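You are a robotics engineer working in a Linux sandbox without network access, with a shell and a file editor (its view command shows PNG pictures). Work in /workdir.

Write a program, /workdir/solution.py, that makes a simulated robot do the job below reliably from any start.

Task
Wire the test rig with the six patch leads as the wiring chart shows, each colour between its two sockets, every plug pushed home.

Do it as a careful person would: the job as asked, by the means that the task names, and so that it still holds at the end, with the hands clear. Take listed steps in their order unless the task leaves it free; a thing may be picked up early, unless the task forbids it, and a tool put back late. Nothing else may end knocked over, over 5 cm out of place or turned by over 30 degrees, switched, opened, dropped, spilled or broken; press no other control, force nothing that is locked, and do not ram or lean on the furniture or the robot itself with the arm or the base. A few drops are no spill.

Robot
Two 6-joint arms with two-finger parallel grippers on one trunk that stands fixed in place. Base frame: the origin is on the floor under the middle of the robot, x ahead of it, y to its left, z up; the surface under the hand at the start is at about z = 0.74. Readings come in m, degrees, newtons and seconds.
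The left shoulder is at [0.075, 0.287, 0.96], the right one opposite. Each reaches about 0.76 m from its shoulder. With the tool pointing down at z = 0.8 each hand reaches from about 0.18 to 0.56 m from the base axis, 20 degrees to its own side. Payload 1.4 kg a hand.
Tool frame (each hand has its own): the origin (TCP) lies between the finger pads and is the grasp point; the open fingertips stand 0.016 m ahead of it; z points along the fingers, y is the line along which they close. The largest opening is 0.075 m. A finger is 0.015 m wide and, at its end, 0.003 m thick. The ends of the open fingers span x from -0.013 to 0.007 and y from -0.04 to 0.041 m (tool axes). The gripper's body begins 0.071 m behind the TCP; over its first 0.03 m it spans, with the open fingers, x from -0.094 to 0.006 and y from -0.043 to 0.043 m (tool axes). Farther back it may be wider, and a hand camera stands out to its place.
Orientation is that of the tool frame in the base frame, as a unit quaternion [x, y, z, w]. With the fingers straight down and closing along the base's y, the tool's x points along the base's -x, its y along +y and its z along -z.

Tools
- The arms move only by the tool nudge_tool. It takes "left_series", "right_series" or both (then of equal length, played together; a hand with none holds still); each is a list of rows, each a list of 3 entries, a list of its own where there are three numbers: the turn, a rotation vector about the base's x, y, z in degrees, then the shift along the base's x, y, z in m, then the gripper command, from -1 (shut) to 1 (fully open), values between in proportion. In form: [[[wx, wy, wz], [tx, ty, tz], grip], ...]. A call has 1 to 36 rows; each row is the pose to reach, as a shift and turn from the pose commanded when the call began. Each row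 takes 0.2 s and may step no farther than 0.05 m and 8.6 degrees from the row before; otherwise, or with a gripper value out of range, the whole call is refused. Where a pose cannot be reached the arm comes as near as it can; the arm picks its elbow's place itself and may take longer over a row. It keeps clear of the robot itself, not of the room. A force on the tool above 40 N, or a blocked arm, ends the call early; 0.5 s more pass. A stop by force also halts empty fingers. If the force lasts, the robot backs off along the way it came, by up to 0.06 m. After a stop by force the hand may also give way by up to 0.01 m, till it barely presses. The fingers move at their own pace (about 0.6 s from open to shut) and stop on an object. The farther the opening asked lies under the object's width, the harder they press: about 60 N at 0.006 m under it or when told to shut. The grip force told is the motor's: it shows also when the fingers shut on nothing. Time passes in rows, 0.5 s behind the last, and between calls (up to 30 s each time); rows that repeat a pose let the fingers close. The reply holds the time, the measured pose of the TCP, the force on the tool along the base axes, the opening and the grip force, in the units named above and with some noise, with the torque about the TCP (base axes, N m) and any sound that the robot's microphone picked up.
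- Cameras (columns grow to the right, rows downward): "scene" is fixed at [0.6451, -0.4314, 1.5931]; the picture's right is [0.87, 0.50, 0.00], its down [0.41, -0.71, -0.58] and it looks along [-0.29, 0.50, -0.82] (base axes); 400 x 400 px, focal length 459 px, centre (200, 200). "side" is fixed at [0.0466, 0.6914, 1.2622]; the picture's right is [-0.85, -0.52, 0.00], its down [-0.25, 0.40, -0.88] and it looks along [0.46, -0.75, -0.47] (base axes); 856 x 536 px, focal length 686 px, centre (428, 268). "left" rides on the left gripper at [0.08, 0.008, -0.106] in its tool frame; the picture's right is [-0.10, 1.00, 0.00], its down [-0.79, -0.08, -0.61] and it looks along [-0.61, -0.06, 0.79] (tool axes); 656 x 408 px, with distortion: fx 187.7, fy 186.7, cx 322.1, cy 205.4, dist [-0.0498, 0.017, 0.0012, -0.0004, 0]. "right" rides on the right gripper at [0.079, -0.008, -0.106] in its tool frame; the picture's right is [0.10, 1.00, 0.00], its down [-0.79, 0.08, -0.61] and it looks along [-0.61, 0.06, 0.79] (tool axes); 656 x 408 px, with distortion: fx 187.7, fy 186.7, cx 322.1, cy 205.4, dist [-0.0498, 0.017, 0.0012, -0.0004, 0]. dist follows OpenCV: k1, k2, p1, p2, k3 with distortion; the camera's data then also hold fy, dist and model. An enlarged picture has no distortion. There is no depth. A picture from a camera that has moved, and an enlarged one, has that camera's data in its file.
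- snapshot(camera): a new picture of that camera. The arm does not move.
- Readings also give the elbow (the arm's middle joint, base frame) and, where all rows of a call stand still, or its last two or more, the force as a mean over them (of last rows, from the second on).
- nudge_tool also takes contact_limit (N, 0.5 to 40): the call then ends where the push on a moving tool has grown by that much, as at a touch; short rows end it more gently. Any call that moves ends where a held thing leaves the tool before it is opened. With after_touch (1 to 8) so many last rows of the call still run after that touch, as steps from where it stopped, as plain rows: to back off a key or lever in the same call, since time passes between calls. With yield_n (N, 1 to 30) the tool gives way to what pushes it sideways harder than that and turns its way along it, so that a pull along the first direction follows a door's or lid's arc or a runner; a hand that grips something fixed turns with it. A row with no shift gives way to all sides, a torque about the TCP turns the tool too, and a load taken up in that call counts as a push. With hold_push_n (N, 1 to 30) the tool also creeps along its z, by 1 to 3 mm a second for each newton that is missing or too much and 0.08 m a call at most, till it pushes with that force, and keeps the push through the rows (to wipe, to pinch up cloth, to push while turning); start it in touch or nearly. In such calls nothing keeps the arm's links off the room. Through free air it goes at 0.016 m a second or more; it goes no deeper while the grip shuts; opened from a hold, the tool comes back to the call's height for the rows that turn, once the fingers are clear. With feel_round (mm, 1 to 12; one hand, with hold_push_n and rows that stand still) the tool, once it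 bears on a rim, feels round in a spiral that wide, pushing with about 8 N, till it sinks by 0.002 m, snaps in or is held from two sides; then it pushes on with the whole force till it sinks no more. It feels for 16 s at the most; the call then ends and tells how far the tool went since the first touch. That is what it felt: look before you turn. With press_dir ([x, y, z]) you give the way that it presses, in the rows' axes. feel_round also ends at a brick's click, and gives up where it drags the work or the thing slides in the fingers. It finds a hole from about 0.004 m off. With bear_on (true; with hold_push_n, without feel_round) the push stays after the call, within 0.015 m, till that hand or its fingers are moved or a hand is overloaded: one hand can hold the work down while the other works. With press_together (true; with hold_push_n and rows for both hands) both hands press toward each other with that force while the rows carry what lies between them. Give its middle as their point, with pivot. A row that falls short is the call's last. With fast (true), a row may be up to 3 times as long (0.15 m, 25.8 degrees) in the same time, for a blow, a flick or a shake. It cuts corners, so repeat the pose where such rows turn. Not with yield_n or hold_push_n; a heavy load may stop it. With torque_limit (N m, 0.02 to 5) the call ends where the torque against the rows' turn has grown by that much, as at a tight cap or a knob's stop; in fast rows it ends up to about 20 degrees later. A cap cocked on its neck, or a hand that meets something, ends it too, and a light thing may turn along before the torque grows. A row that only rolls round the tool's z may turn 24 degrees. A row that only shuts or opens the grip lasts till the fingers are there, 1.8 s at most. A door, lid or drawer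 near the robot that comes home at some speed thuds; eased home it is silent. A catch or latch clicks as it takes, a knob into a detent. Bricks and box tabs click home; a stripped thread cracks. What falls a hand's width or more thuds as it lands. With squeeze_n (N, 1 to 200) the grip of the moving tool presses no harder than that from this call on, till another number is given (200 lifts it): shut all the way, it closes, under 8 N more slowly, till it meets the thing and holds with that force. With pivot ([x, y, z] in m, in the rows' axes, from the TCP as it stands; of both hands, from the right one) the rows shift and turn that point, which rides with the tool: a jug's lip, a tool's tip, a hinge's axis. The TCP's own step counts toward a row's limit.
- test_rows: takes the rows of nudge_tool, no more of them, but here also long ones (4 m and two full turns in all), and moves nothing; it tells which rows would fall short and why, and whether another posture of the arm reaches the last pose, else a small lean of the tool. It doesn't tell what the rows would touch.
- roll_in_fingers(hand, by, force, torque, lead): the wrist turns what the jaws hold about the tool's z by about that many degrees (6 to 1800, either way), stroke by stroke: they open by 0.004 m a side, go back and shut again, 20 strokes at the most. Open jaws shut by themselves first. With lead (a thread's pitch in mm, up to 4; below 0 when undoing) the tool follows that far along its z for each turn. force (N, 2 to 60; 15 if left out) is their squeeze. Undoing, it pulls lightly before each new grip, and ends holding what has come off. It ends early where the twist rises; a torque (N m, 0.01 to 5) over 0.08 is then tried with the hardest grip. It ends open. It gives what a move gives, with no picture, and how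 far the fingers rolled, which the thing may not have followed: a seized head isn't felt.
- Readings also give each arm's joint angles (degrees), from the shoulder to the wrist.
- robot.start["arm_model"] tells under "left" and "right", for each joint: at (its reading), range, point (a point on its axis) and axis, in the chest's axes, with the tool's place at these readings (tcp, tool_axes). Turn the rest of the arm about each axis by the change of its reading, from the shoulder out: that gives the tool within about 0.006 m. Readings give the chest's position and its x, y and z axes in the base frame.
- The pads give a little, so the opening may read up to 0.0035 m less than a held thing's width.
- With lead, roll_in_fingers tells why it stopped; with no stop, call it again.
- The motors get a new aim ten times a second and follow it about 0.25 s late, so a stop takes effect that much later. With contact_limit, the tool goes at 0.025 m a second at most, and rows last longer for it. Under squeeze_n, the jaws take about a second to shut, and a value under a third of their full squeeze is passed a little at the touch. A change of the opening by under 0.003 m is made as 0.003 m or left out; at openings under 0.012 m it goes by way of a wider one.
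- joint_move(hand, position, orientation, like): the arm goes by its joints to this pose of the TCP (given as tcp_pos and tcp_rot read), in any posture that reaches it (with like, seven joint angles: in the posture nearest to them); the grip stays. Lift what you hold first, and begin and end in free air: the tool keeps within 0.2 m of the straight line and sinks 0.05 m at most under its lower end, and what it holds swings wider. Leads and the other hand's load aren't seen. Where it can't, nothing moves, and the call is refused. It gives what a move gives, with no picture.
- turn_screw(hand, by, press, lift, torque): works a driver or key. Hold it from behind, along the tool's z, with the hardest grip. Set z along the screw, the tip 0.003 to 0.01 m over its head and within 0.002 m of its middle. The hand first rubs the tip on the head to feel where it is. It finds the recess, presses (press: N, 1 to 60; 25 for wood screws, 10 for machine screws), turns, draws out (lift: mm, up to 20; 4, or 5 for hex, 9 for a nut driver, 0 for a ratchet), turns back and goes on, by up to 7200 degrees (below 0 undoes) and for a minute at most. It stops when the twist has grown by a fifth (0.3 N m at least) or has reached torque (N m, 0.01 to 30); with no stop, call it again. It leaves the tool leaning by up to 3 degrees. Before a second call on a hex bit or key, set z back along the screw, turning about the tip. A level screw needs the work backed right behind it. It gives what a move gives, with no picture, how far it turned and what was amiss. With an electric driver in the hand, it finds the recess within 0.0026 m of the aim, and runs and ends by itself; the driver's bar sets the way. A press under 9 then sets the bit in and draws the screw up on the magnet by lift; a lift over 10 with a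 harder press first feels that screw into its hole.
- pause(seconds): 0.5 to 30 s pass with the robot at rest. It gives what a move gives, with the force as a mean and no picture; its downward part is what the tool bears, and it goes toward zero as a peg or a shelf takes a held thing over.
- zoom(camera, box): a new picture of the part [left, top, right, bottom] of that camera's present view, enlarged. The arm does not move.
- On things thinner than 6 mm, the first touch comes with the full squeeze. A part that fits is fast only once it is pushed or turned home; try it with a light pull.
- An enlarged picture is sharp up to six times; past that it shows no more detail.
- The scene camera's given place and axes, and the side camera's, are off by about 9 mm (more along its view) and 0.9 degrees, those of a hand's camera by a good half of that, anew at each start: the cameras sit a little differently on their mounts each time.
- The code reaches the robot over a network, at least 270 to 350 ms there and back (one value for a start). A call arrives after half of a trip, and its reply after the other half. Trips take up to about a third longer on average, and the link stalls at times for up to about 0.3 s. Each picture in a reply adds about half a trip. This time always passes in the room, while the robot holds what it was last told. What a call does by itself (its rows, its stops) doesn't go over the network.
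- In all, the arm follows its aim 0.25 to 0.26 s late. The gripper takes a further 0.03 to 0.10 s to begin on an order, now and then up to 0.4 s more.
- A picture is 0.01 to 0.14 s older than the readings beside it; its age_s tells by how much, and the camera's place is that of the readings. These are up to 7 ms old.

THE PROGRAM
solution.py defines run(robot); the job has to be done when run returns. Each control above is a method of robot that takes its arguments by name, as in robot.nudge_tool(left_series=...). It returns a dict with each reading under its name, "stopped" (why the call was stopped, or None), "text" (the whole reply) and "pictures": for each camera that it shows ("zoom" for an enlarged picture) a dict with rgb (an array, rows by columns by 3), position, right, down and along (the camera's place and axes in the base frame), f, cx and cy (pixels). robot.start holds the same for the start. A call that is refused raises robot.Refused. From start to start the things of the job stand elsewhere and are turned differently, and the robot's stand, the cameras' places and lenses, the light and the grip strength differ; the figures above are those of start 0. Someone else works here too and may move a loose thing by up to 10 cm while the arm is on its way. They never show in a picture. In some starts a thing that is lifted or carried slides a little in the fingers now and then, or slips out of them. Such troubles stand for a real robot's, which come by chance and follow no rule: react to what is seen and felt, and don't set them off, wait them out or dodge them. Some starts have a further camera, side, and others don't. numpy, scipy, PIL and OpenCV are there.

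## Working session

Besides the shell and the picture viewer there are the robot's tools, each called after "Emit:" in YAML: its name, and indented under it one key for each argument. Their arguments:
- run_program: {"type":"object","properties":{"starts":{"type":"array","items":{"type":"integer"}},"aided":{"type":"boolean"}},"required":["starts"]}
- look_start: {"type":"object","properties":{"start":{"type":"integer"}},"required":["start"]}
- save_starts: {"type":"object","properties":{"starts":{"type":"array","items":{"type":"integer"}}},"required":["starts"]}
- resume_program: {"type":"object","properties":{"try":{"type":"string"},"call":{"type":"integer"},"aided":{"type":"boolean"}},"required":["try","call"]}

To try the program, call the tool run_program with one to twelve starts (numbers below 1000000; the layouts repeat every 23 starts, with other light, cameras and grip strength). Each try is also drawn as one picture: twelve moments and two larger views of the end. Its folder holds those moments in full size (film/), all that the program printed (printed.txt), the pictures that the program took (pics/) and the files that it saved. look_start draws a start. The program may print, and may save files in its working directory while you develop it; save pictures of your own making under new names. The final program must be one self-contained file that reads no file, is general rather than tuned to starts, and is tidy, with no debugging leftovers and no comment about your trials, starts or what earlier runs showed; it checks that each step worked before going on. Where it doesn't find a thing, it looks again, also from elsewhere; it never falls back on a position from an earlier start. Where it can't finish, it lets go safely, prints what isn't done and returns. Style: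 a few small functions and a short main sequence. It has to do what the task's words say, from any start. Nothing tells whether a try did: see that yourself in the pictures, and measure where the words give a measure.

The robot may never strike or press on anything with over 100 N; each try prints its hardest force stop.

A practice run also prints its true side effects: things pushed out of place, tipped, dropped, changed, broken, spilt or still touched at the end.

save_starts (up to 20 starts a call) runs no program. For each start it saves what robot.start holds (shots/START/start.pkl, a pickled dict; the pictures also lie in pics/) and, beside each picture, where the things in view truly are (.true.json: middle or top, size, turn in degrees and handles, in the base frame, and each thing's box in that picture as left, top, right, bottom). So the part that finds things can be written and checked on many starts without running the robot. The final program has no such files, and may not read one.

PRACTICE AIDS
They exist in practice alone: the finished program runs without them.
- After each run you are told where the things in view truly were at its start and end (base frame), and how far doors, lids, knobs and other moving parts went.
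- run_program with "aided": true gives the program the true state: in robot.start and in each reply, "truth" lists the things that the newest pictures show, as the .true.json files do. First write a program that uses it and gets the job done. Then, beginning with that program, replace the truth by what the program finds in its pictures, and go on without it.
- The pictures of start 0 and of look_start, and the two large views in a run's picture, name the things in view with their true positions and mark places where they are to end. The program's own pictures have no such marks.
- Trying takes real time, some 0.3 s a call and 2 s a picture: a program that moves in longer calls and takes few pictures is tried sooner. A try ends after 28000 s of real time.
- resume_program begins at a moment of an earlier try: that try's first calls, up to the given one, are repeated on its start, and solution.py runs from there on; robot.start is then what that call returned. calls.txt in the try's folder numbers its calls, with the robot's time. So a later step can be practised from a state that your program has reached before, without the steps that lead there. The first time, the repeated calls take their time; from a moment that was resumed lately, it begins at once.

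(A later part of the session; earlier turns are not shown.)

View /workdir/v/scenes0.png

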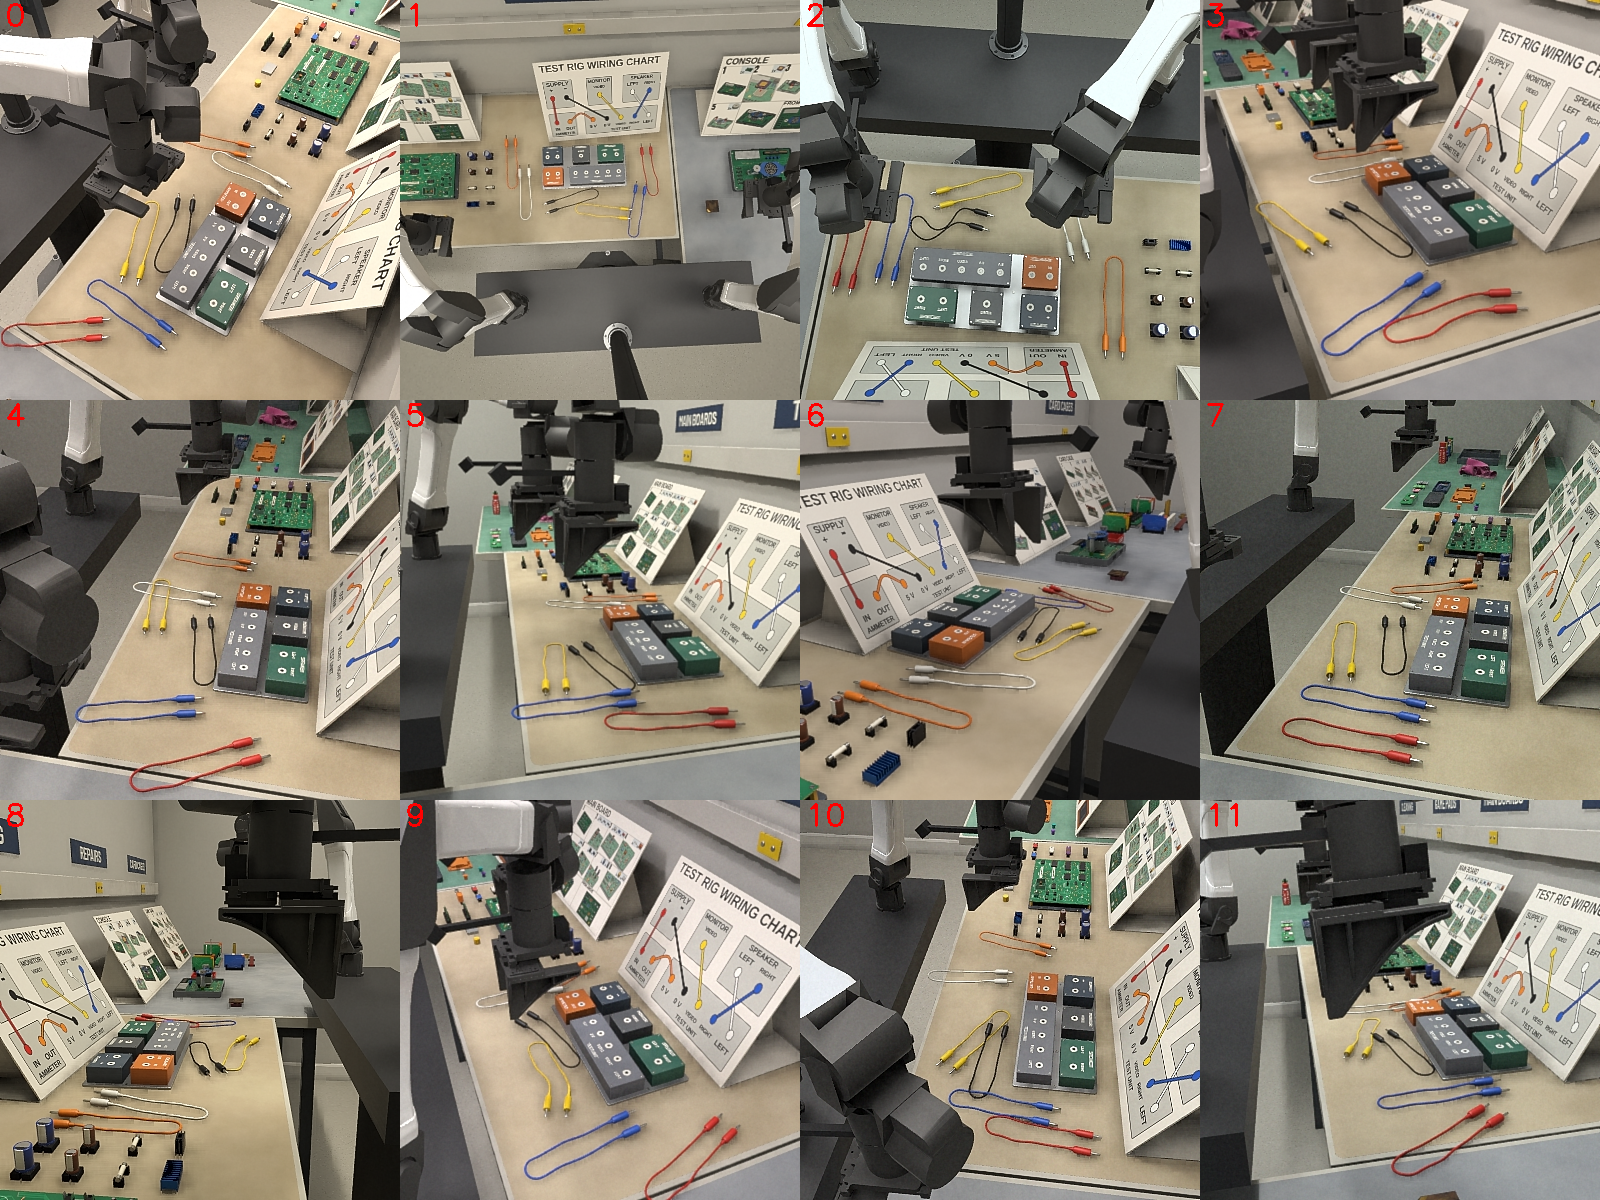

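View /workdir/v/sides0.png

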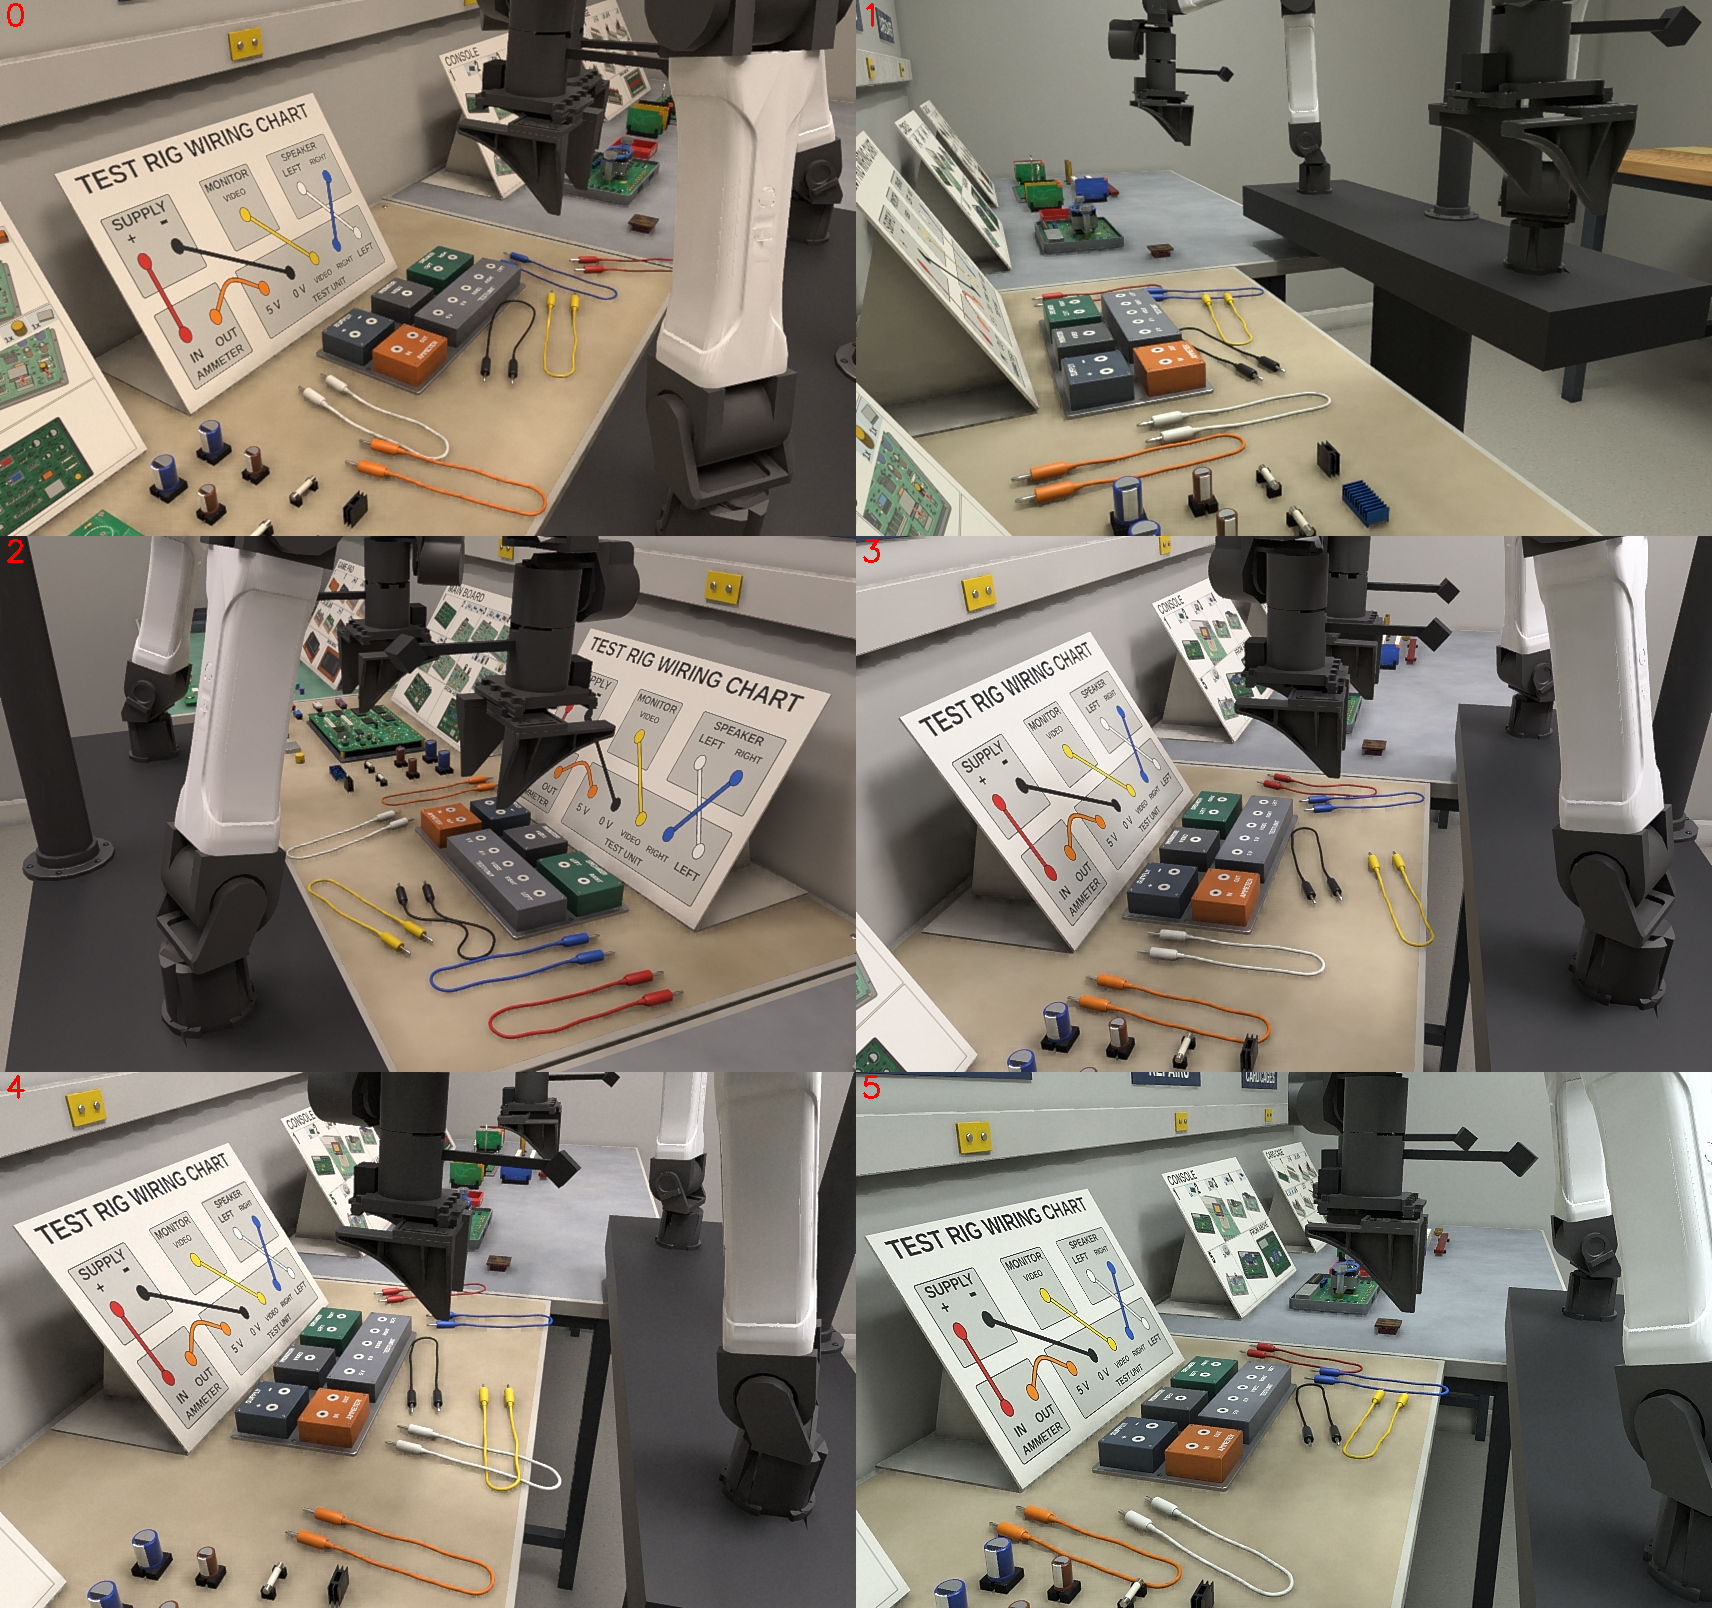

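View /workdir/v/scenes1.png

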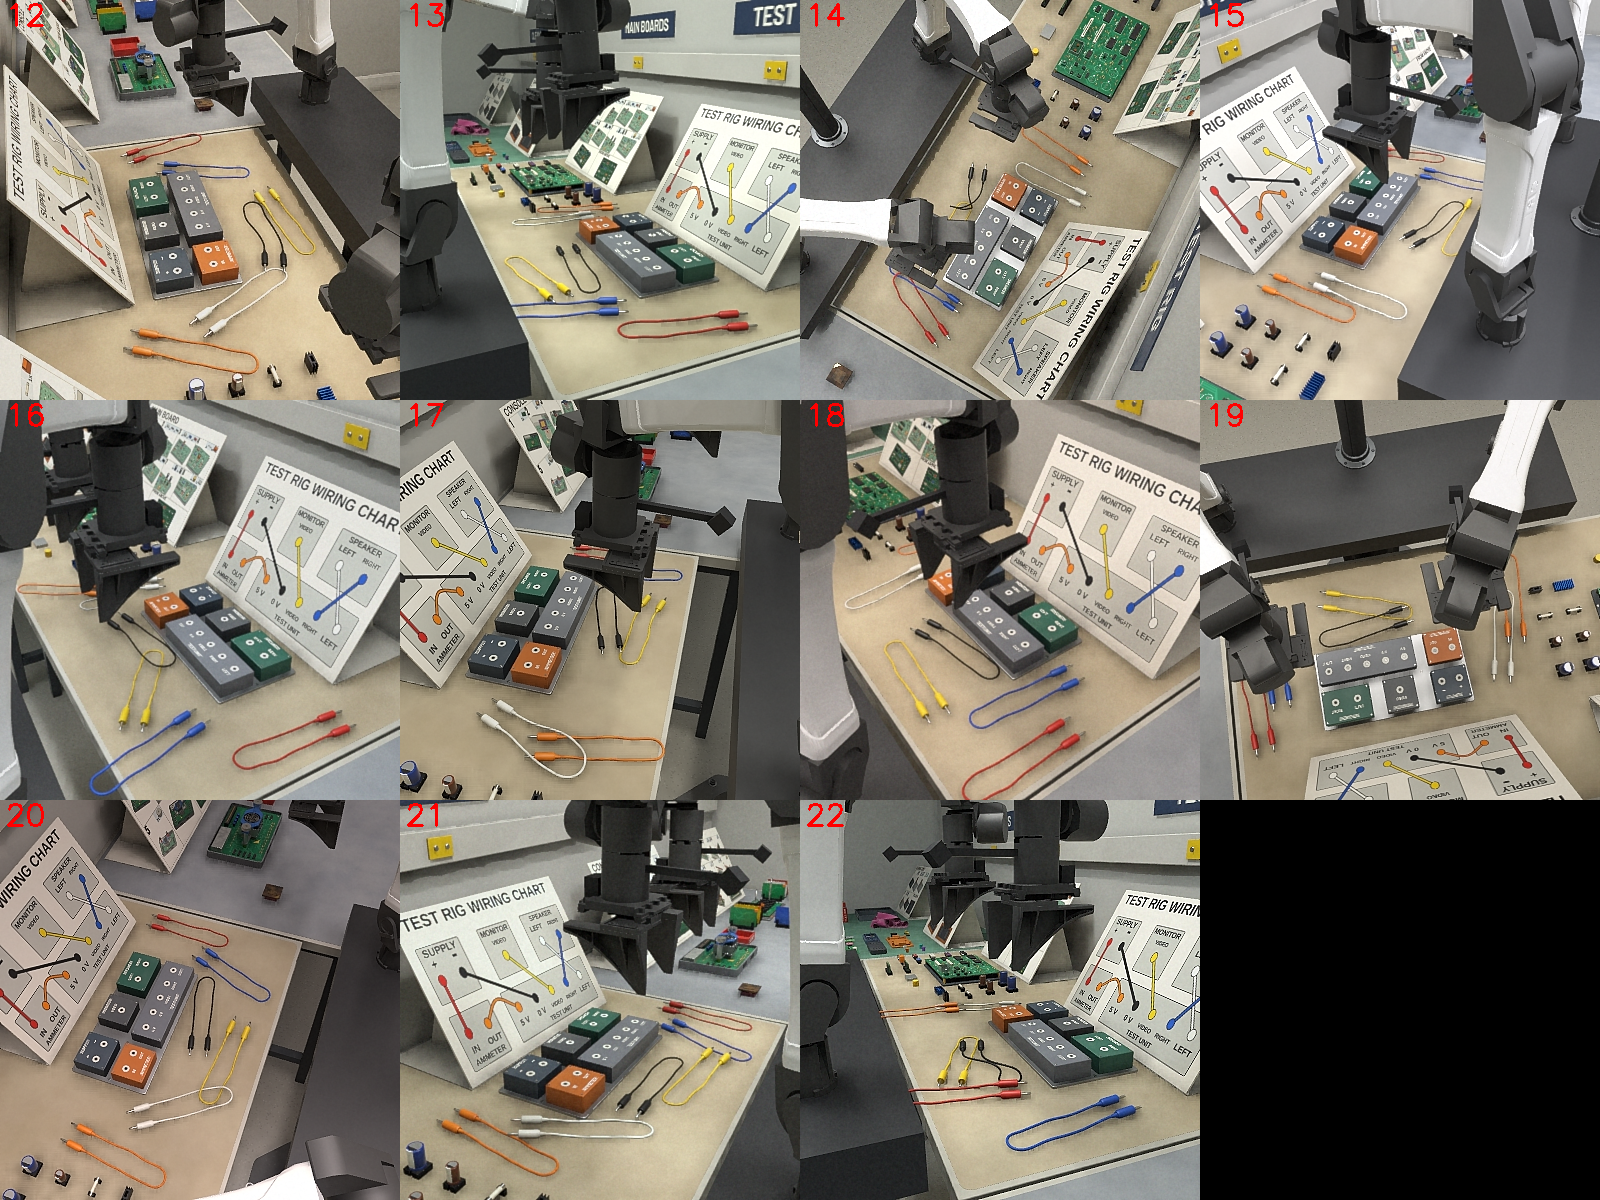

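```bash
cd /workdir; python3 -c "
import json,glob
names=set()
for i in range(23):
    th={}
    for f in glob.glob(f'shots/{i}/pics/*.true.json'):
        for t in json.load(open(f))['things']:
            names.add(t['name'])
            th[(t['name'],tuple(t['centre']))]=t
    s=''
    for c in ['red','orange','black','yellow','white','blue']:
        ps=[t for k,t in th.items() if k[0]==c+' plug']
        s+=' '+c[:3]+':'+';'.join('%.3f,%.3f,%d%s'%(p['centre'][0],p['centre'][1],p['yaw'], '' if abs(p['centre'][2]-.746)<.0015 else ' z%.3f'%p['centre'][2]) for p in ps[:1])+'(%d)'%len(ps)
    print(i,s)
print(names)
"
```

```text
0  red:0.354,-0.288,124(2) ora:0.390,0.243,101(2) bla:0.353,0.063,-157(2) yel:0.319,-0.157,20(2) whi:0.501,0.180,78(2) blu:(0)
1  red:0.589,-0.165,91(2) ora:0.644,0.344,92(2) bla:0.399,0.221,-164(2) yel:0.330,-0.056,-9(2) whi:0.525,0.292,92(2) blu:(0)
2  red:0.489,-0.318,86(2) ora:0.574,0.236,89(2) bla:0.349,-0.033,167(2) yel:0.272,-0.129,20(2) whi:0.389,0.164,106(2) blu:(0)
3  red:0.460,-0.303,71(2) ora:0.528,0.257,84(2) bla:0.346,0.051,-155(2) yel:0.242,-0.056,17(2) whi:0.492,0.170,92(2) blu:(0)
4  red:0.538,-0.251,119(2) ora:0.452,0.295,81(2) bla:0.412,0.076,-165(2) yel:0.290,0.030,10(2) whi:0.394,0.135,81(2) blu:(0)
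5  red:0.546,-0.359,80(2) ora:0.618,0.192,78(2) bla:0.394,-0.048,-160(2) yel:0.296,-0.202,-6(2) whi:0.504,0.144,66(2) blu:(0)
6  red:0.473,-0.255,67(2) ora:0.551,0.309,93(2) bla:0.419,0.043,-171(2) yel:0.311,-0.045,-33(2) whi:0.509,0.232,112(2) blu:(0)
7  red:0.483,-0.408,85(2) ora:0.522,0.161,113(2) bla:0.401,-0.037,-167(2) yel:0.325,-0.244,15(2) whi:0.407,0.028,76(2) blu:(0)
8  red:0.602,-0.261,74(2) ora:0.597,0.302,89(2) bla:0.397,0.117,-152(2) yel:0.304,-0.073,-26(2) whi:0.555,0.228,79(2) blu:(0)
9  red:0.559,-0.250,113(2) ora:0.536,0.295,108(2) bla:0.351,0.180,-153(2) yel:0.304,-0.082,-25(2) whi:0.437,0.244,90(2) blu:(0)
10  red:0.540,-0.242,83(2) ora:0.434,0.294,73(2) bla:0.370,0.027,175(2) yel:0.258,-0.068,-30(2) whi:0.349,0.180,94(2) blu:(0)
11  red:0.491,-0.303,121(2) ora:0.610,0.241,113(2) bla:0.407,0.042,-160(2) yel:0.311,-0.029,-25(2) whi:0.507,0.174,87(2) blu:(0)
12  red:0.480,-0.350,108(2) ora:0.538,0.159,63(2) bla:0.298,0.058,162(2) yel:0.213,-0.131,7(2) whi:0.443,0.150,117(2) blu:(0)
13  red:0.498,-0.355,74(2) ora:0.539,0.212,72(2) bla:0.372,0.013,175(2) yel:0.262,-0.159,12(2) whi:0.468,0.167,81(2) blu:(0)
14  red:0.402,-0.301,68(2) ora:0.516,0.238,82(2) bla:0.308,0.121,-160(2) yel:0.291,-0.156,0(2) whi:0.554,0.160,91(2) blu:(0)
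15  red:0.522,-0.244,103(2) ora:0.497,0.282,89(2) bla:0.309,0.067,151(2) yel:0.185,-0.100,-2(2) whi:0.411,0.241,91(2) blu:(0)
16  red:0.586,-0.212,86(2) ora:0.400,0.349,56(2) bla:0.416,0.239,-166(2) yel:0.300,-0.026,-36(2) whi:0.521,0.316,70(2) blu:(0)
17  red:0.535,-0.298,100(2) ora:0.435,0.226,104(2) bla:0.398,0.011,-160(2) yel:0.307,-0.138,-14(2) whi:0.520,0.187,70(2) blu:(0)
18  red:0.402,-0.317,89(2) ora:0.601,0.255,79(2) bla:0.360,0.041,-161(2) yel:0.245,-0.141,-4(2) whi:0.433,0.186,95(2) blu:(0)
19  red:0.510,-0.307,95(2) ora:0.387,0.247,79(2) bla:0.321,0.033,-173(2) yel:0.222,-0.113,-20(2) whi:0.460,0.197,73(2) blu:(0)
20  red:0.597,-0.354,89(2) ora:0.536,0.195,83(2) bla:0.403,-0.037,-166(2) yel:0.305,-0.110,-3(2) whi:0.452,0.127,128(2) blu:(0)
21  red:0.437,-0.317,86(2) ora:0.561,0.219,86(2) bla:0.368,0.083,180(2) yel:0.268,-0.138,-6(2) whi:0.473,0.188,119(2) blu:(0)
22  red:0.338,-0.219,75(2) ora:0.356,0.188,79(2) bla:0.348,-0.019,163(2) yel:0.246,-0.129,-26(2) whi:0.478,0.150,67(2) blu:(0)
{'red plug', 'yellow plug', 'black plug', 'orange patch lead', 'white plug', 'blue patch lead', 'orange plug', 'red patch lead', 'yellow patch lead', 'black patch lead', 'white patch lead'}
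```

```bash
cd /workdir; cat > solution.py <<'EOF'
import numpy as np, cv2, time, pickle, os
def run(robot):
    print(os.getcwd(), [a for a in dir(robot) if not a.startswith('__')])
    t=time.time()
    r=robot.zoom(camera='side', box=[310,230,540,400]); print(r['text'], r.keys()); print({k:(v if k!='rgb' else v.shape) for k,v in r['pictures']['zoom'].items()}, time.time()-t)
    r=robot.zoom(camera='side', box=[290,360,430,490]); print({k:(v if k!='rgb' else v.shape) for k,v in r['pictures']['zoom'].items()}, time.time()-t)
    r=robot.zoom(camera='side', box=[430,0,660,230]); print({k:(v if k!='rgb' else v.shape) for k,v in r['pictures']['zoom'].items()}, time.time()-t)
    rows=[[[0,0,0],[0.0,0.03*i,0],1] for i in range(1,9)]
    rr=[[[0,0,0],[0.012*i,0.01*i,-0.012*i],1] for i in range(1,9)]
    r=robot.nudge_tool(left_series=rows,right_series=rr); print(r['text'], r.keys(), list(r['pictures']), time.time()-t)
    print({k:v for k,v in r.items() if k not in('pictures','text')})
    r=robot.zoom(camera='right', box=[0,0,656,408]); print({k:(v if k!='rgb' else v.shape) for k,v in r['pictures']['zoom'].items()}, time.time()-t)
    r=robot.zoom(camera='right', box=[220,100,420,300]); print({k:(v if k!='rgb' else v.shape) for k,v in r['pictures']['zoom'].items()}, time.time()-t)
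    r=robot.zoom(camera='right', box=[220,100,420,200]); print({k:(v if k!='rgb' else v.shape) for k,v in r['pictures']['zoom'].items()}, time.time()-t)
    r=robot.snapshot(camera='right'); print(r['text'],{k:(v if k!='rgb' else v.shape) for k,v in r['pictures']['right'].items()}, time.time()-t)
    r=robot.test_rows(right_series=[[[0,0,0],[0.3,0,0],1],[[0,0,120],[0,0,0],1]]); print(r)
    r=robot.pause(seconds=0.5); print(r['text'], time.time()-t)
    r=robot.nudge_tool(right_series=[[[0,0,0],[0,0,0],-0.6]]*3); print(r['text'], list(r['pictures']), time.time()-t)
    r=robot.zoom(camera='right', box=[220,100,420,300])
EOF
```

```text
(no output)
```

Emit:
run_program:
  starts: [0]
  aided: true

```text
start 0: the program ran to its end; ended at 11 s after 12 calls; force stops 0; side effects: none; picture: runs/003_start0/film.png
truly, at the start (base frame, m): red patch lead middle [0.254, -0.335, 0.742]; red plug middle [0.354, -0.288, 0.746], turned 124.0 degrees; red plug middle [0.335, -0.259, 0.746], turned 124.0 degrees; orange patch lead middle [0.279, 0.238, 0.742]; orange plug middle [0.39, 0.243, 0.746], turned 101.0 degrees; orange plug middle [0.383, 0.276, 0.746], turned 101.0 degrees; black patch lead middle [0.371, -0.047, 0.744]; black plug middle [0.353, 0.063, 0.746], turned -157.0 degrees; black plug middle [0.322, 0.049, 0.746], turned -157.0 degrees; yellow patch lead middle [0.298, -0.048, 0.742]; yellow plug middle [0.319, -0.157, 0.746], turned 20.0 degrees; yellow plug middle [0.351, -0.145, 0.746], turned 20.0 degrees; white patch lead middle [0.397, 0.208, 0.742]; white plug middle [0.501, 0.18, 0.746], turned 78.0 degrees; white plug middle [0.508, 0.214, 0.746], turned 78.0 degrees; blue patch lead middle [0.347, -0.213, 0.742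]
truly, at the end (base frame, m): red patch lead middle [0.254, -0.335, 0.742]; red plug middle [0.354, -0.288, 0.746], turned 124.0 degrees; red plug middle [0.335, -0.259, 0.746], turned 124.0 degrees; orange patch lead middle [0.279, 0.238, 0.742]; orange plug middle [0.39, 0.243, 0.746], turned 101.0 degrees; orange plug middle [0.383, 0.276, 0.746], turned 101.0 degrees; black patch lead middle [0.371, -0.047, 0.744]; black plug middle [0.353, 0.063, 0.746], turned -157.0 degrees; black plug middle [0.322, 0.049, 0.746], turned -157.0 degrees; yellow patch lead middle [0.298, -0.048, 0.742]; yellow plug middle [0.319, -0.157, 0.746], turned 20.0 degrees; yellow plug middle [0.351, -0.145, 0.746], turned 20.0 degrees; white patch lead middle [0.397, 0.208, 0.742]; white plug middle [0.501, 0.18, 0.746], turned 78.0 degrees; white plug middle [0.508, 0.214, 0.746], turned 78.0 degrees; blue patch lead middle [0.347, -0.213, 0.742]
0, 'foot_top_z': [0.738, 0.754]}, {'name': 'yellow plug', 'centre': [0.351, -0.145, 0.746], 'size': [0.013, 0.013, 0.046], 'yaw': 20.0, 'tilt': 90, 'foot_top_z': [0.738, 0.754]}, {'name': 'white patch lead', 'centre': [0.397, 0.208, 0.742], 'corners': [[0.33, 0.199, 0.742], [0.472, 0.186, 0.746], [0.479, 0.22, 0.746], [0.328, 0.223, 0.742]], 'top_z': 0.746}, {'name': 'white plug', 'centre': [0.501, 0.18, 0.746], 'size': [0.013, 0.013, 0.046], 'yaw': 78.0, 'tilt': 90, 'foot_top_z': [0.738, 0.754]}, {'name': 'white plug', 'centre': [0.508, 0.214, 0.746], 'size': [0.013, 0.013, 0.046], 'yaw': 78.0, 'tilt': 90, 'foot_top_z': [0.738, 0.754]}, {'name': 'blue patch lead', 'centre': [0.347, -0.213, 0.742], 'corners': [[0.277, -0.221, 0.742], [0.424, -0.239, 0.746], [0.428, -0.205, 0.746], [0.28, -0.195, 0.742]], 'top_z': 0.746}], 'pictures': {}}
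time: 8.1
left_tcp_pos: [0.2576, 0.3306, 1.0207]
left_tcp_rot: [0.001, 1.0, 0.0, 0.0]
left_force: [0.2, -1.2, -0.2]
left_mean force: [-0.24, -0.63, -0.86]
left_ft_torque: [0.11, -0.02, 0.02]
left_grip_width: 0.075
left_grasp_force: 0.2
left_joint angles: [-7.2, -5.6, 0.0, 100.7, 84.9, 90.0, -7.4]
left_elbow: [0.0542, 0.299, 1.2229]
right_tcp_pos: [0.411, -0.0349, 0.9001]
right_tcp_rot: [-0.003, 1.0, 0.009, 0.007]
right_force: [-5.3, -3.4, -1.8]
right_mean force: [-5.44, -4.2, -1.42]
right_ft_torque: [0.05, -0.05, 0.06]
right_grip_width: 0.075
right_grasp_force: 0.1
right_joint angles: [33.8, 48.7, 0.0, 53.5, 76.5, 89.6, 33.4]
right_elbow: [0.2418, -0.1791, 1.1341]
chest position: [-0.0, -0.0, 0.96]
chest axes: [[1.0, 0.0, 0.0], [0.0, 1.0, 0.0], [0.0, 0.0, 1.0]] 7.5777130126953125
time: 10.0
left_tcp_pos: [0.2576, 0.3306, 1.0207]
left_tcp_rot: [0.001, 1.0, 0.0, 0.0]
left_force: [-0.9, -0.6, -1.0]
left_mean force: [-0.37, -0.79, -0.93]
left_ft_torque: [0.04, -0.03, 0.03]
left_grip_width: 0.075
left_grasp_force: 0.0
left_joint angles: [-7.2, -5.6, 0.0, 100.7, 84.9, 90.0, -7.4]
left_elbow: [0.0542, 0.299, 1.2229]
right_tcp_pos: [0.4111, -0.0346, 0.8991]
right_tcp_rot: [-0.003, 1.0, 0.008, 0.005]
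right_force: [-2.3, -0.6, -0.5]
right_mean force: [-2.81, -2.28, -0.48]
right_ft_torque: [0.0, -0.02, 0.02]
right_grip_width: 0.0151
right_grasp_force: 0.0
right_joint angles: [33.8, 49.2, 0.0, 53.0, 76.9, 89.6, 33.4]
right_elbow: [0.243, -0.1779, 1.133]
right joints allow a turn about the tool's z of: [80.0, -160.0]
chest position: [-0.0, -0.0, 0.96]
chest axes: [[1.0, 0.0, 0.0], [0.0, 1.0, 0.0], [0.0, 0.0, 1.0]] [] 8.616925954818726
```

```bash
cd /workdir; ls -R runs/003_start0 | head -60; cat runs/003_start0/calls.txt | cut -c1-200; cut -c1-420 runs/003_start0/printed.txt | grep -v -E '^(left_|right_|chest|time)' | head -40
```

```text
runs/003_start0:
calls.txt
film
film.png
pics
printed.txt
solution.py

runs/003_start0/film:
00_0s.png
01_0s.png
02_5s.png
03_5s.png
04_5s.png
05_5s.png
06_10s.png
07_10s.png
08_10s.png
09_10s.png
10_11s.png
11_11s.png

runs/003_start0/pics:
000_left.json
000_left.png
000_right.json
000_right.png
000_scene.json
000_scene.png
000_side.json
000_side.png
001_zoom.json
001_zoom.png
002_zoom.json
002_zoom.png
003_zoom.json
003_zoom.png
005_zoom.json
005_zoom.png
006_zoom.json
006_zoom.png
008_zoom.json
008_zoom.png
009_right.json
009_right.png
013_zoom.json
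013_zoom.png
1 0.2 s zoom
2 0.8 s zoom
3 1.4 s zoom
4 4.1 s nudge_tool
5 4.4 s zoom
6 5.0 s zoom
7 5.6 s zoom
8 6.1 s snapshot
9 6.7 s test_rows
10 8.1 s pause
11 10.0 s nudge_tool
12 10.3 s zoom
/workdir/runs/003_start0 ['Refused', '_answer', '_n', 'start']
3.15 times; it has an f, cx and cy of its own dict_keys(['stopped', 'text', '3.15 times; it has an f, cx and cy of its own', 'truth', 'pictures'])
{'position': array([0.0466, 0.6914, 1.2622]), 'right': array([-0.853 , -0.5219,  0.    ]), 'down': array([-0.2464,  0.4027, -0.8816]), 'along': array([ 0.4601, -0.752 , -0.4721]), 'f': 2163.9, 'cx': 437.5, 'cy': 119.8, 'age_s': 0.131, 'rgb': (536, 856, 3)} 0.6466841697692871
{'position': array([0.0466, 0.6914, 1.2622]), 'right': array([-0.853 , -0.5219,  0.    ]), 'down': array([-0.2464,  0.4027, -0.8816]), 'along': array([ 0.4601, -0.752 , -0.4721]), 'f': 2829.8, 'cx': 708.4, 'cy': -379.3, 'age_s': 0.113, 'rgb': (536, 856, 3)} 1.3970022201538086
{'position': array([0.0466, 0.6914, 1.2622]), 'right': array([-0.853 , -0.5219,  0.    ]), 'down': array([-0.2464,  0.4027, -0.8816]), 'along': array([ 0.4601, -0.752 , -0.4721]), 'f': 1599.4, 'cx': 155.3, 'cy': 624.6, 'age_s': 0.128, 'rgb': (536, 856, 3)} 2.369173049926758
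left joints allow a turn about the tool's z of: [110.0, -120.0]
right joints allow a turn about the tool's z of: [80.0, -160.0]
{'stopped': None, 'time': 4.1, 'left_tcp_pos': [0.2575, 0.3305, 1.0207], 'left_tcp_rot': [0.001, 1.0, 0.0, 0.0], 'left_force': [-0.4, -1.1, 0.2], 'left_ft_torque': [0.07, -0.04, 0.06], 'left_grip_width': 0.075, 'left_grasp_force': 0.0, 'left_joint angles': [-7.2, -5.6, 0.0, 100.7, 84.9, 90.0, -7.3], 'left_elbow': [0.0542, 0.299, 1.2229], 'right_tcp_pos': [0.4108, -0.0351, 0.8995], 'right_tcp_rot': [-0.003, 1.0, 0.009
{'position': array([ 0.3309, -0.0449,  1.0054]), 'right': array([-0.1037,  0.9944,  0.0166]), 'down': array([0.7775, 0.0706, 0.625 ]), 'along': array([ 0.6203,  0.0776, -0.7805]), 'f': 181.6, 'cx': 323.1, 'cy': 208.0, 'age_s': 0.131, 'rgb': (412, 656, 3)} 4.350761413574219
{'position': array([ 0.3309, -0.0449,  1.0054]), 'right': array([-0.1037,  0.9944,  0.0166]), 'down': array([0.7775, 0.0706, 0.625 ]), 'along': array([ 0.6203,  0.0777, -0.7804]), 'f': 374.9, 'cx': 332.1, 'cy': 217.6, 'age_s': 0.136, 'rgb': (412, 656, 3)} 4.987853765487671
{'position': array([ 0.3309, -0.0449,  1.0054]), 'right': array([-0.1037,  0.9944,  0.0167]), 'down': array([0.7774, 0.0706, 0.6251]), 'along': array([ 0.6204,  0.0777, -0.7804]), 'f': 599.6, 'cx': 334.5, 'cy': 388.4, 'age_s': 0.118, 'rgb': (412, 656, 3)} 5.729389667510986
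taken {'position': array([ 0.3309, -0.0448,  1.0054]), 'right': array([-0.1038,  0.9944,  0.0167]), 'down': array([0.7774, 0.0706, 0.6251]), 'along': array([ 0.6204,  0.0778, -0.7804]), 'f': 187.7, 'cx': 322.1, 'cy': 205.4, 'fy': 186.7, 'dist': array([-0.0498,  0.017 ,  0.0012, -0.0004,  0.    ]), 'model': 'radial', 'age_s': 0.127, 'rgb': (408, 656, 3)} 6.4640793800354
{'stopped': None, 'text': 'right hand would fall short: row 1, 2 (row 1: joint 4 at its end (1 is at the shoulder); short by 0.267 m and 0.0 degrees; another posture of the arm reaches the last pose)', 'right hand would fall short': 'row 1, 2 (row 1: joint 4 at its end (1 is at the shoulder); short by 0.267 m and 0.0 degrees; another posture of the arm reaches the last pose)', 'truth': [{'name': 'red patch lead', 'ce
right joints allow a turn about the tool's z of: [80.0, -160.0]
```

```bash
cd /workdir; cat > dev/mont.py <<'EOF'
import sys,cv2,numpy as np
out=sys.argv[1]; cols=int(sys.argv[2]); sc=float(sys.argv[3]); fs=sys.argv[4:]
ims=[cv2.imread(f) for f in fs]
ims=[cv2.resize(i,None,fx=sc,fy=sc,interpolation=cv2.INTER_AREA if sc<1 else cv2.INTER_CUBIC) for i in ims]
h=max(i.shape[0] for i in ims); w=max(i.shape[1] for i in ims)
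rows=-(-len(ims)//cols); M=np.zeros((rows*h,cols*w,3),np.uint8)
for k,(i,f) in enumerate(zip(ims,fs)):
    i=i.copy(); cv2.putText(i,f.split('/')[-1][:-4],(4,14),0,0.45,(0,255,255),1)
    M[k//cols*h:k//cols*h+i.shape[0],k%cols*w:k%cols*w+i.shape[1]]=i
cv2.imwrite(out,M)
EOF
P=runs/003_start0/pics; python3 dev/mont.py v/a.png 2 1 $P/001_zoom.png $P/002_zoom.png $P/003_zoom.png $P/005_zoom.png $P/006_zoom.png $P/013_zoom.png
```

```text
(no output)
```

View /workdir/v/a.png

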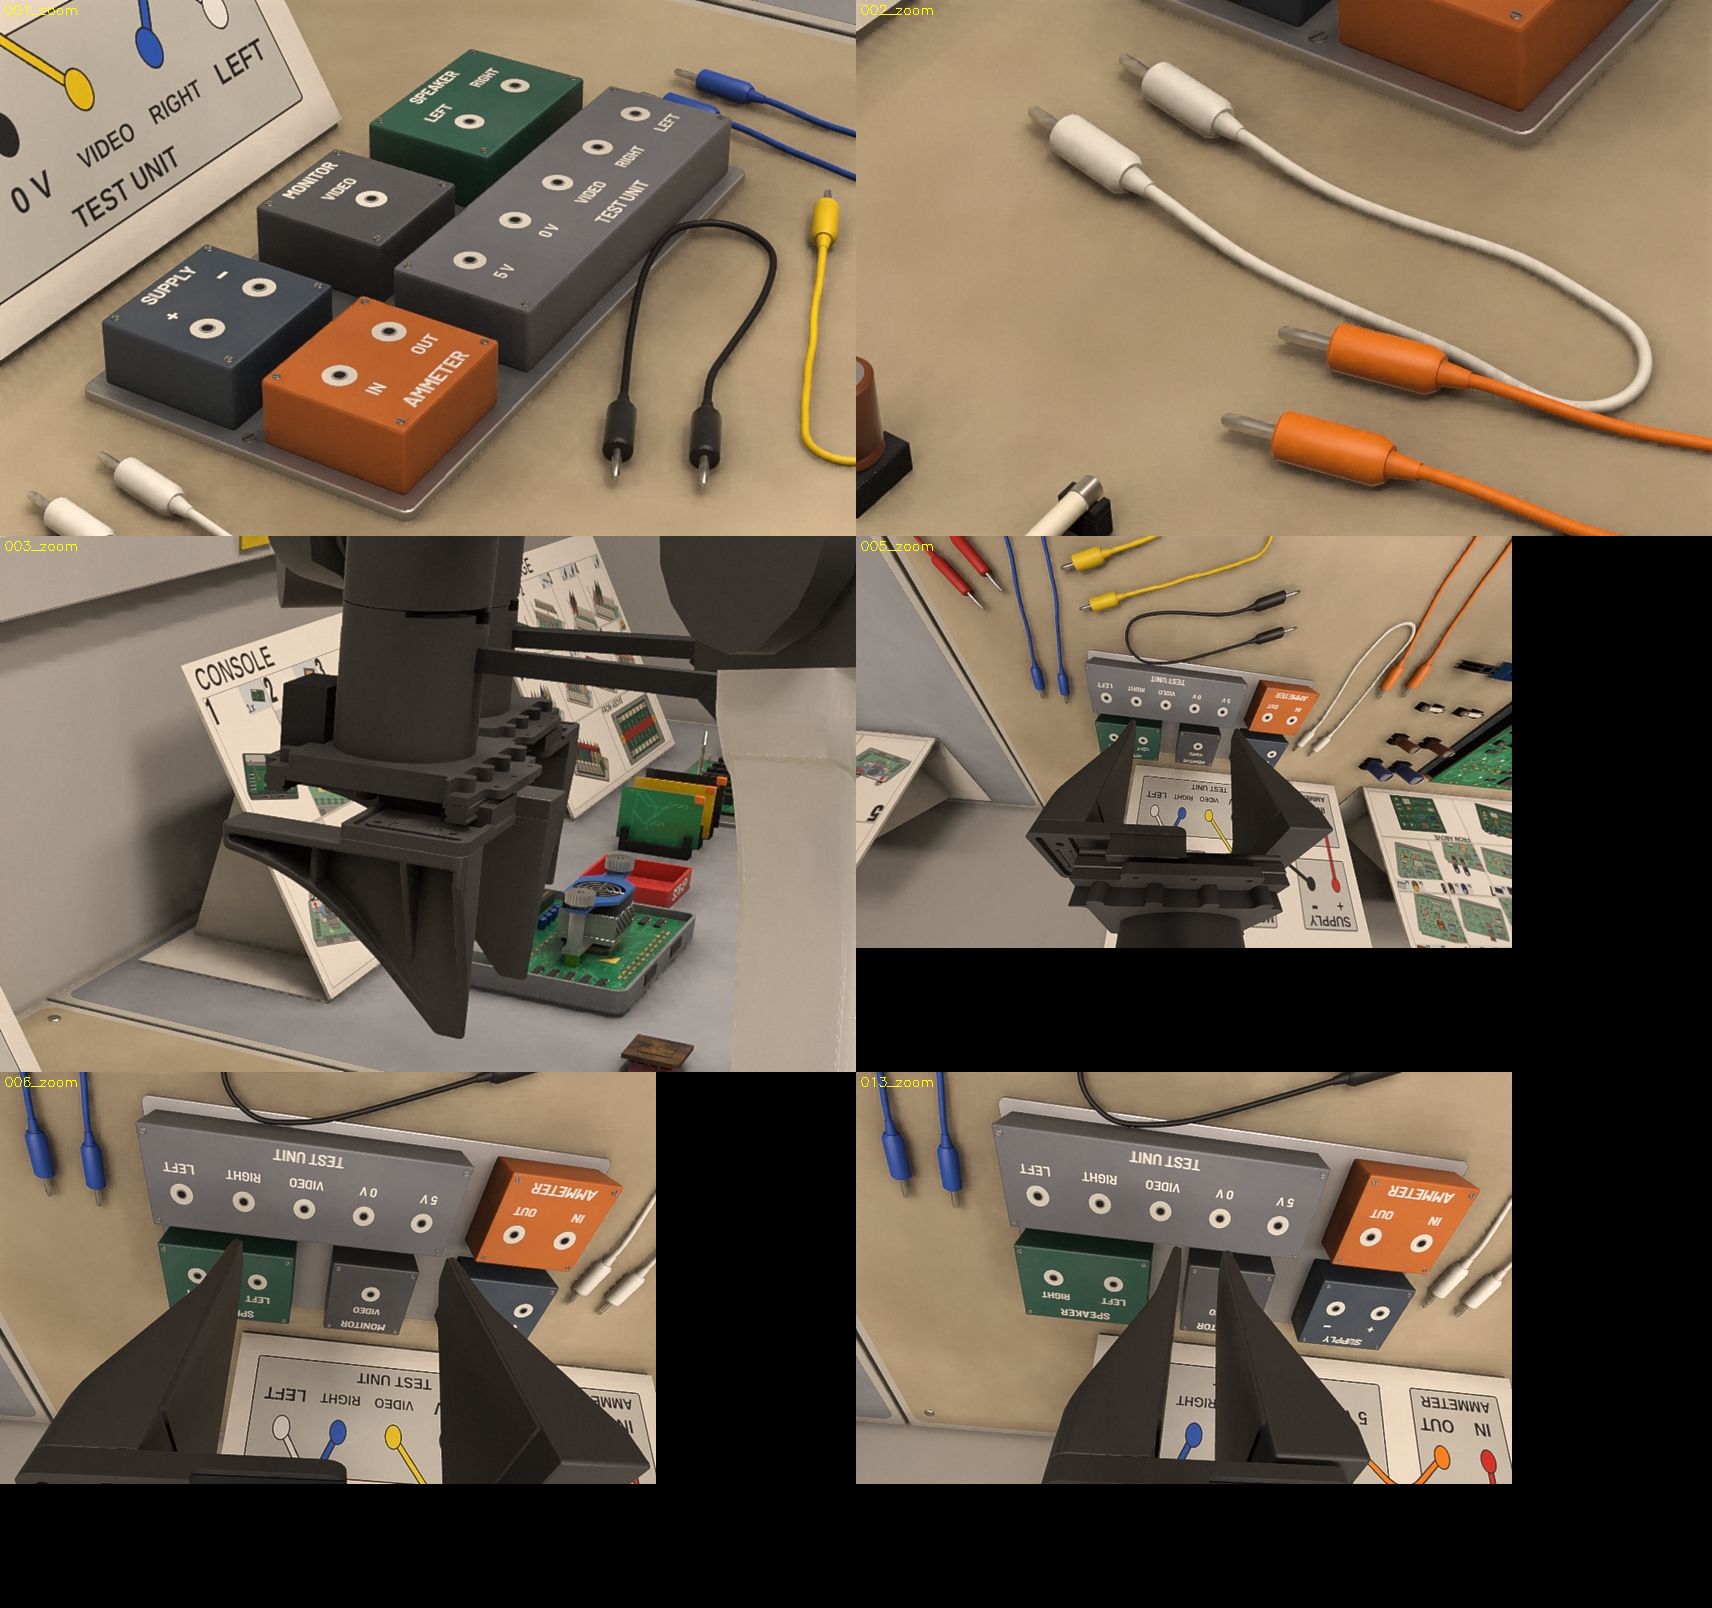

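```bash
cd /workdir; cat > dev/m1.py <<'EOF'
import json,cv2,numpy as np
P='runs/003_start0/pics/'
def ray(c,uv):
    return np.array(c['along'])+np.array(c['right'])*(uv[0]-c['cx'])/c['f']+np.array(c['down'])*(uv[1]-c['cy'])/c['f']
def hit(c,uv,z):
    d=ray(c,uv);p=np.array(c['position']);return p+d*(z-p[2])/d[2]
def ring(im,uv,r):
    g=im.min(2).astype(float); x,y=map(int,uv); s=g[y-r:y+r+1,x-r:x+r+1]
    m=(s>(np.percentile(s,95)+np.percentile(s,30))/2).astype(np.uint8)
    cs,_=cv2.findContours(m,cv2.RETR_EXTERNAL,cv2.CHAIN_APPROX_NONE); c=max(cs,key=cv2.contourArea)
    e=cv2.fitEllipse(c); return np.array(e[0])+[x-r+.5,y-r+.5],e[1]
c1=json.load(open(P+'001_zoom.json')); i1=cv2.imread(P+'001_zoom.png')
c2=json.load(open(P+'013_zoom.json')); i2=cv2.imread(P+'013_zoom.png')
a=[(207,327),(259,287),(371,198),(469,121),(514,85),(339,375),(389,331),(469,260),(515,219),(557,182),(597,147),(635,113)]
b=[(1380,1313),(1335,1309),None,(1113,1284),(1053,1277),(1421,1243),(1370,1237),(1277,1225),(1219,1218),(1160,1211),(1099,1204),(1038,1196)]
for z in (0.772,):
  A=[]
  for p,q in zip(a,b):
    u,e=ring(i1,p,21); X=hit(c1,u,z);A.append(X)
    s=''
    if q: 
        v,e2=ring(i2,(q[0]-856,q[1]-1072),15); s=hit(c2,v,z).round(4)
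    print(X.round(4),s, (max(e)+1)/c1['f']*((X-c1['position'])@c1['along']))
  A=np.array(A); d=A[7]-A[11]; d/=np.linalg.norm(d); e=np.array([d[1],-d[0],0])
  print(np.c_[(A-A[9])@e,(A-A[9])@d].round(4))
  for nm,uv,zz in [('amm top',(405,430),z),('amm bot',(405,494),.744),('plate',(405,520),.74),('amm2',(262,377),z),('amm3',(498,341),z),('amm4',(364,296),z),('tu1',(528,310),z),('tu2',(395,265),z),('tu3',(731,116),z),('tu4',(612,86),z),('sup1',(102,317),z),('sup2',(232,366),z),('sup3',(331,284),z),('sup4',(206,244),z),('spk',(472,49),z),('spk',(582,77),z),('spk',(489,157),z),('spk',(370,123),z),('mon',(257,201),z),('mon',(337,149),z),('mon',(454,184),z),('mon',(380,240),z),('plate',(84,392),.744),('plate',(745,170),.744),('chart',(340,120),.74),('chart',(0,362),.74)]:
    X=hit(c1,uv,zz); print(nm,X.round(4),round((X-A[9])@e,4),round((X-A[9])@d,4))
c3=json.load(open(P+'002_zoom.json'))
for uv in [(1221-856,420),(1276-856,432),(1380-856,462),(1393-856,465),(1420-856,472)]: print(hit(c3,uv,.7465).round(4))
EOF
python3 dev/m1.py
```

```text
[0.5103 0.1127 0.772 ] [0.5251 0.1422 0.772 ] 0.014490633806985587
[0.5104 0.0766 0.772 ] [0.5234 0.1028 0.772 ] 0.014370194860863371
[ 0.5104 -0.0097  0.772 ]  0.014279245889213426
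[ 0.5102 -0.0958  0.772 ] [ 0.5148 -0.0805  0.772 ] 0.014390289056510231
[ 0.5103 -0.1399  0.772 ] [ 0.5127 -0.1262  0.772 ] 0.01443092670727863
[0.446  0.1124 0.772 ] [0.4559 0.1435 0.772 ] 0.014196350845271767
[0.4461 0.0762 0.772 ] [0.4544 0.1041 0.772 ] 0.014292061925444483
[0.446 0.012 0.772] [0.4517 0.035  0.772 ] 0.014207859721219308
[ 0.4461 -0.0272  0.772 ] [ 0.4502 -0.0065  0.772 ] 0.014308080068729337
[ 0.4461 -0.0663  0.772 ] [ 0.4487 -0.0476  0.772 ] 0.014427144707178968
[ 0.446  -0.1054  0.772 ] [ 0.4472 -0.0883  0.772 ] 0.014215823317353186
[ 0.446  -0.1444  0.772 ] [ 0.4456 -0.1285  0.772 ] 0.014303248963291633
[[ 6.420e-02  1.790e-01]
 [ 6.420e-02  1.429e-01]
 [ 6.420e-02  5.660e-02]
 [ 6.410e-02 -2.950e-02]
 [ 6.420e-02 -7.360e-02]
 [-1.000e-04  1.786e-01]
 [-1.000e-04  1.425e-01]
 [-1.000e-04  7.830e-02]
 [-0.000e+00  3.910e-02]
 [ 0.000e+00  0.000e+00]
 [-1.000e-04 -3.910e-02]
 [-1.000e-04 -7.810e-02]]
amm top [0.405  0.1292 0.772 ] -0.0411 0.1954
amm bot [0.4036 0.1317 0.744 ] -0.0425 0.198
plate [0.3979 0.1408 0.74  ] -0.0482 0.2071
amm2 [0.4715 0.129  0.772 ] 0.0253 0.1953
amm3 [0.405  0.0589 0.772 ] -0.0411 0.1252
amm4 [0.4693 0.0592 0.772 ] 0.0232 0.1255
tu1 [0.4058 0.0328 0.772 ] -0.0403 0.099
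tu2 [0.4713 0.0319 0.772 ] 0.0252 0.0982
tu3 [ 0.4058 -0.1665  0.772 ] -0.0403 -0.1002
tu4 [ 0.4692 -0.1646  0.772 ] 0.0231 -0.0983
sup1 [0.5523 0.1285 0.772 ] 0.1061 0.1948
sup2 [0.486  0.1291 0.772 ] 0.0398 0.1954
sup3 [0.4862 0.0586 0.772 ] 0.0401 0.1249
sup4 [0.5504 0.0602 0.772 ] 0.1043 0.1265
spk [ 0.5493 -0.164   0.772 ] 0.1032 -0.0977
spk [ 0.4865 -0.1655  0.772 ] 0.0404 -0.0992
spk [ 0.4848 -0.0707  0.772 ] 0.0387 -0.0044
spk [ 0.5502 -0.0698  0.772 ] 0.1041 -0.0035
mon [0.5531 0.0186 0.772 ] 0.107 0.0849
mon [ 0.5494 -0.0402  0.772 ] 0.1032 0.0261
mon [ 0.4857 -0.0406  0.772 ] 0.0396 0.0257
mon [0.4879 0.018  0.772 ] 0.0418 0.0843
plate [0.5519 0.1438 0.744 ] 0.1057 0.2101
plate [ 0.3971 -0.168   0.744 ] -0.049 -0.1017
chart [ 0.5979 -0.1142  0.74  ] 0.1518 -0.0479
chart [0.6001 0.1412 0.74  ] 0.154 0.2075
[0.3999 0.2802 0.7465]
[0.3855 0.2764 0.7465]
[0.3574 0.2712 0.7465]
[0.354  0.2703 0.7465]
[0.347  0.2688 0.7465]
```

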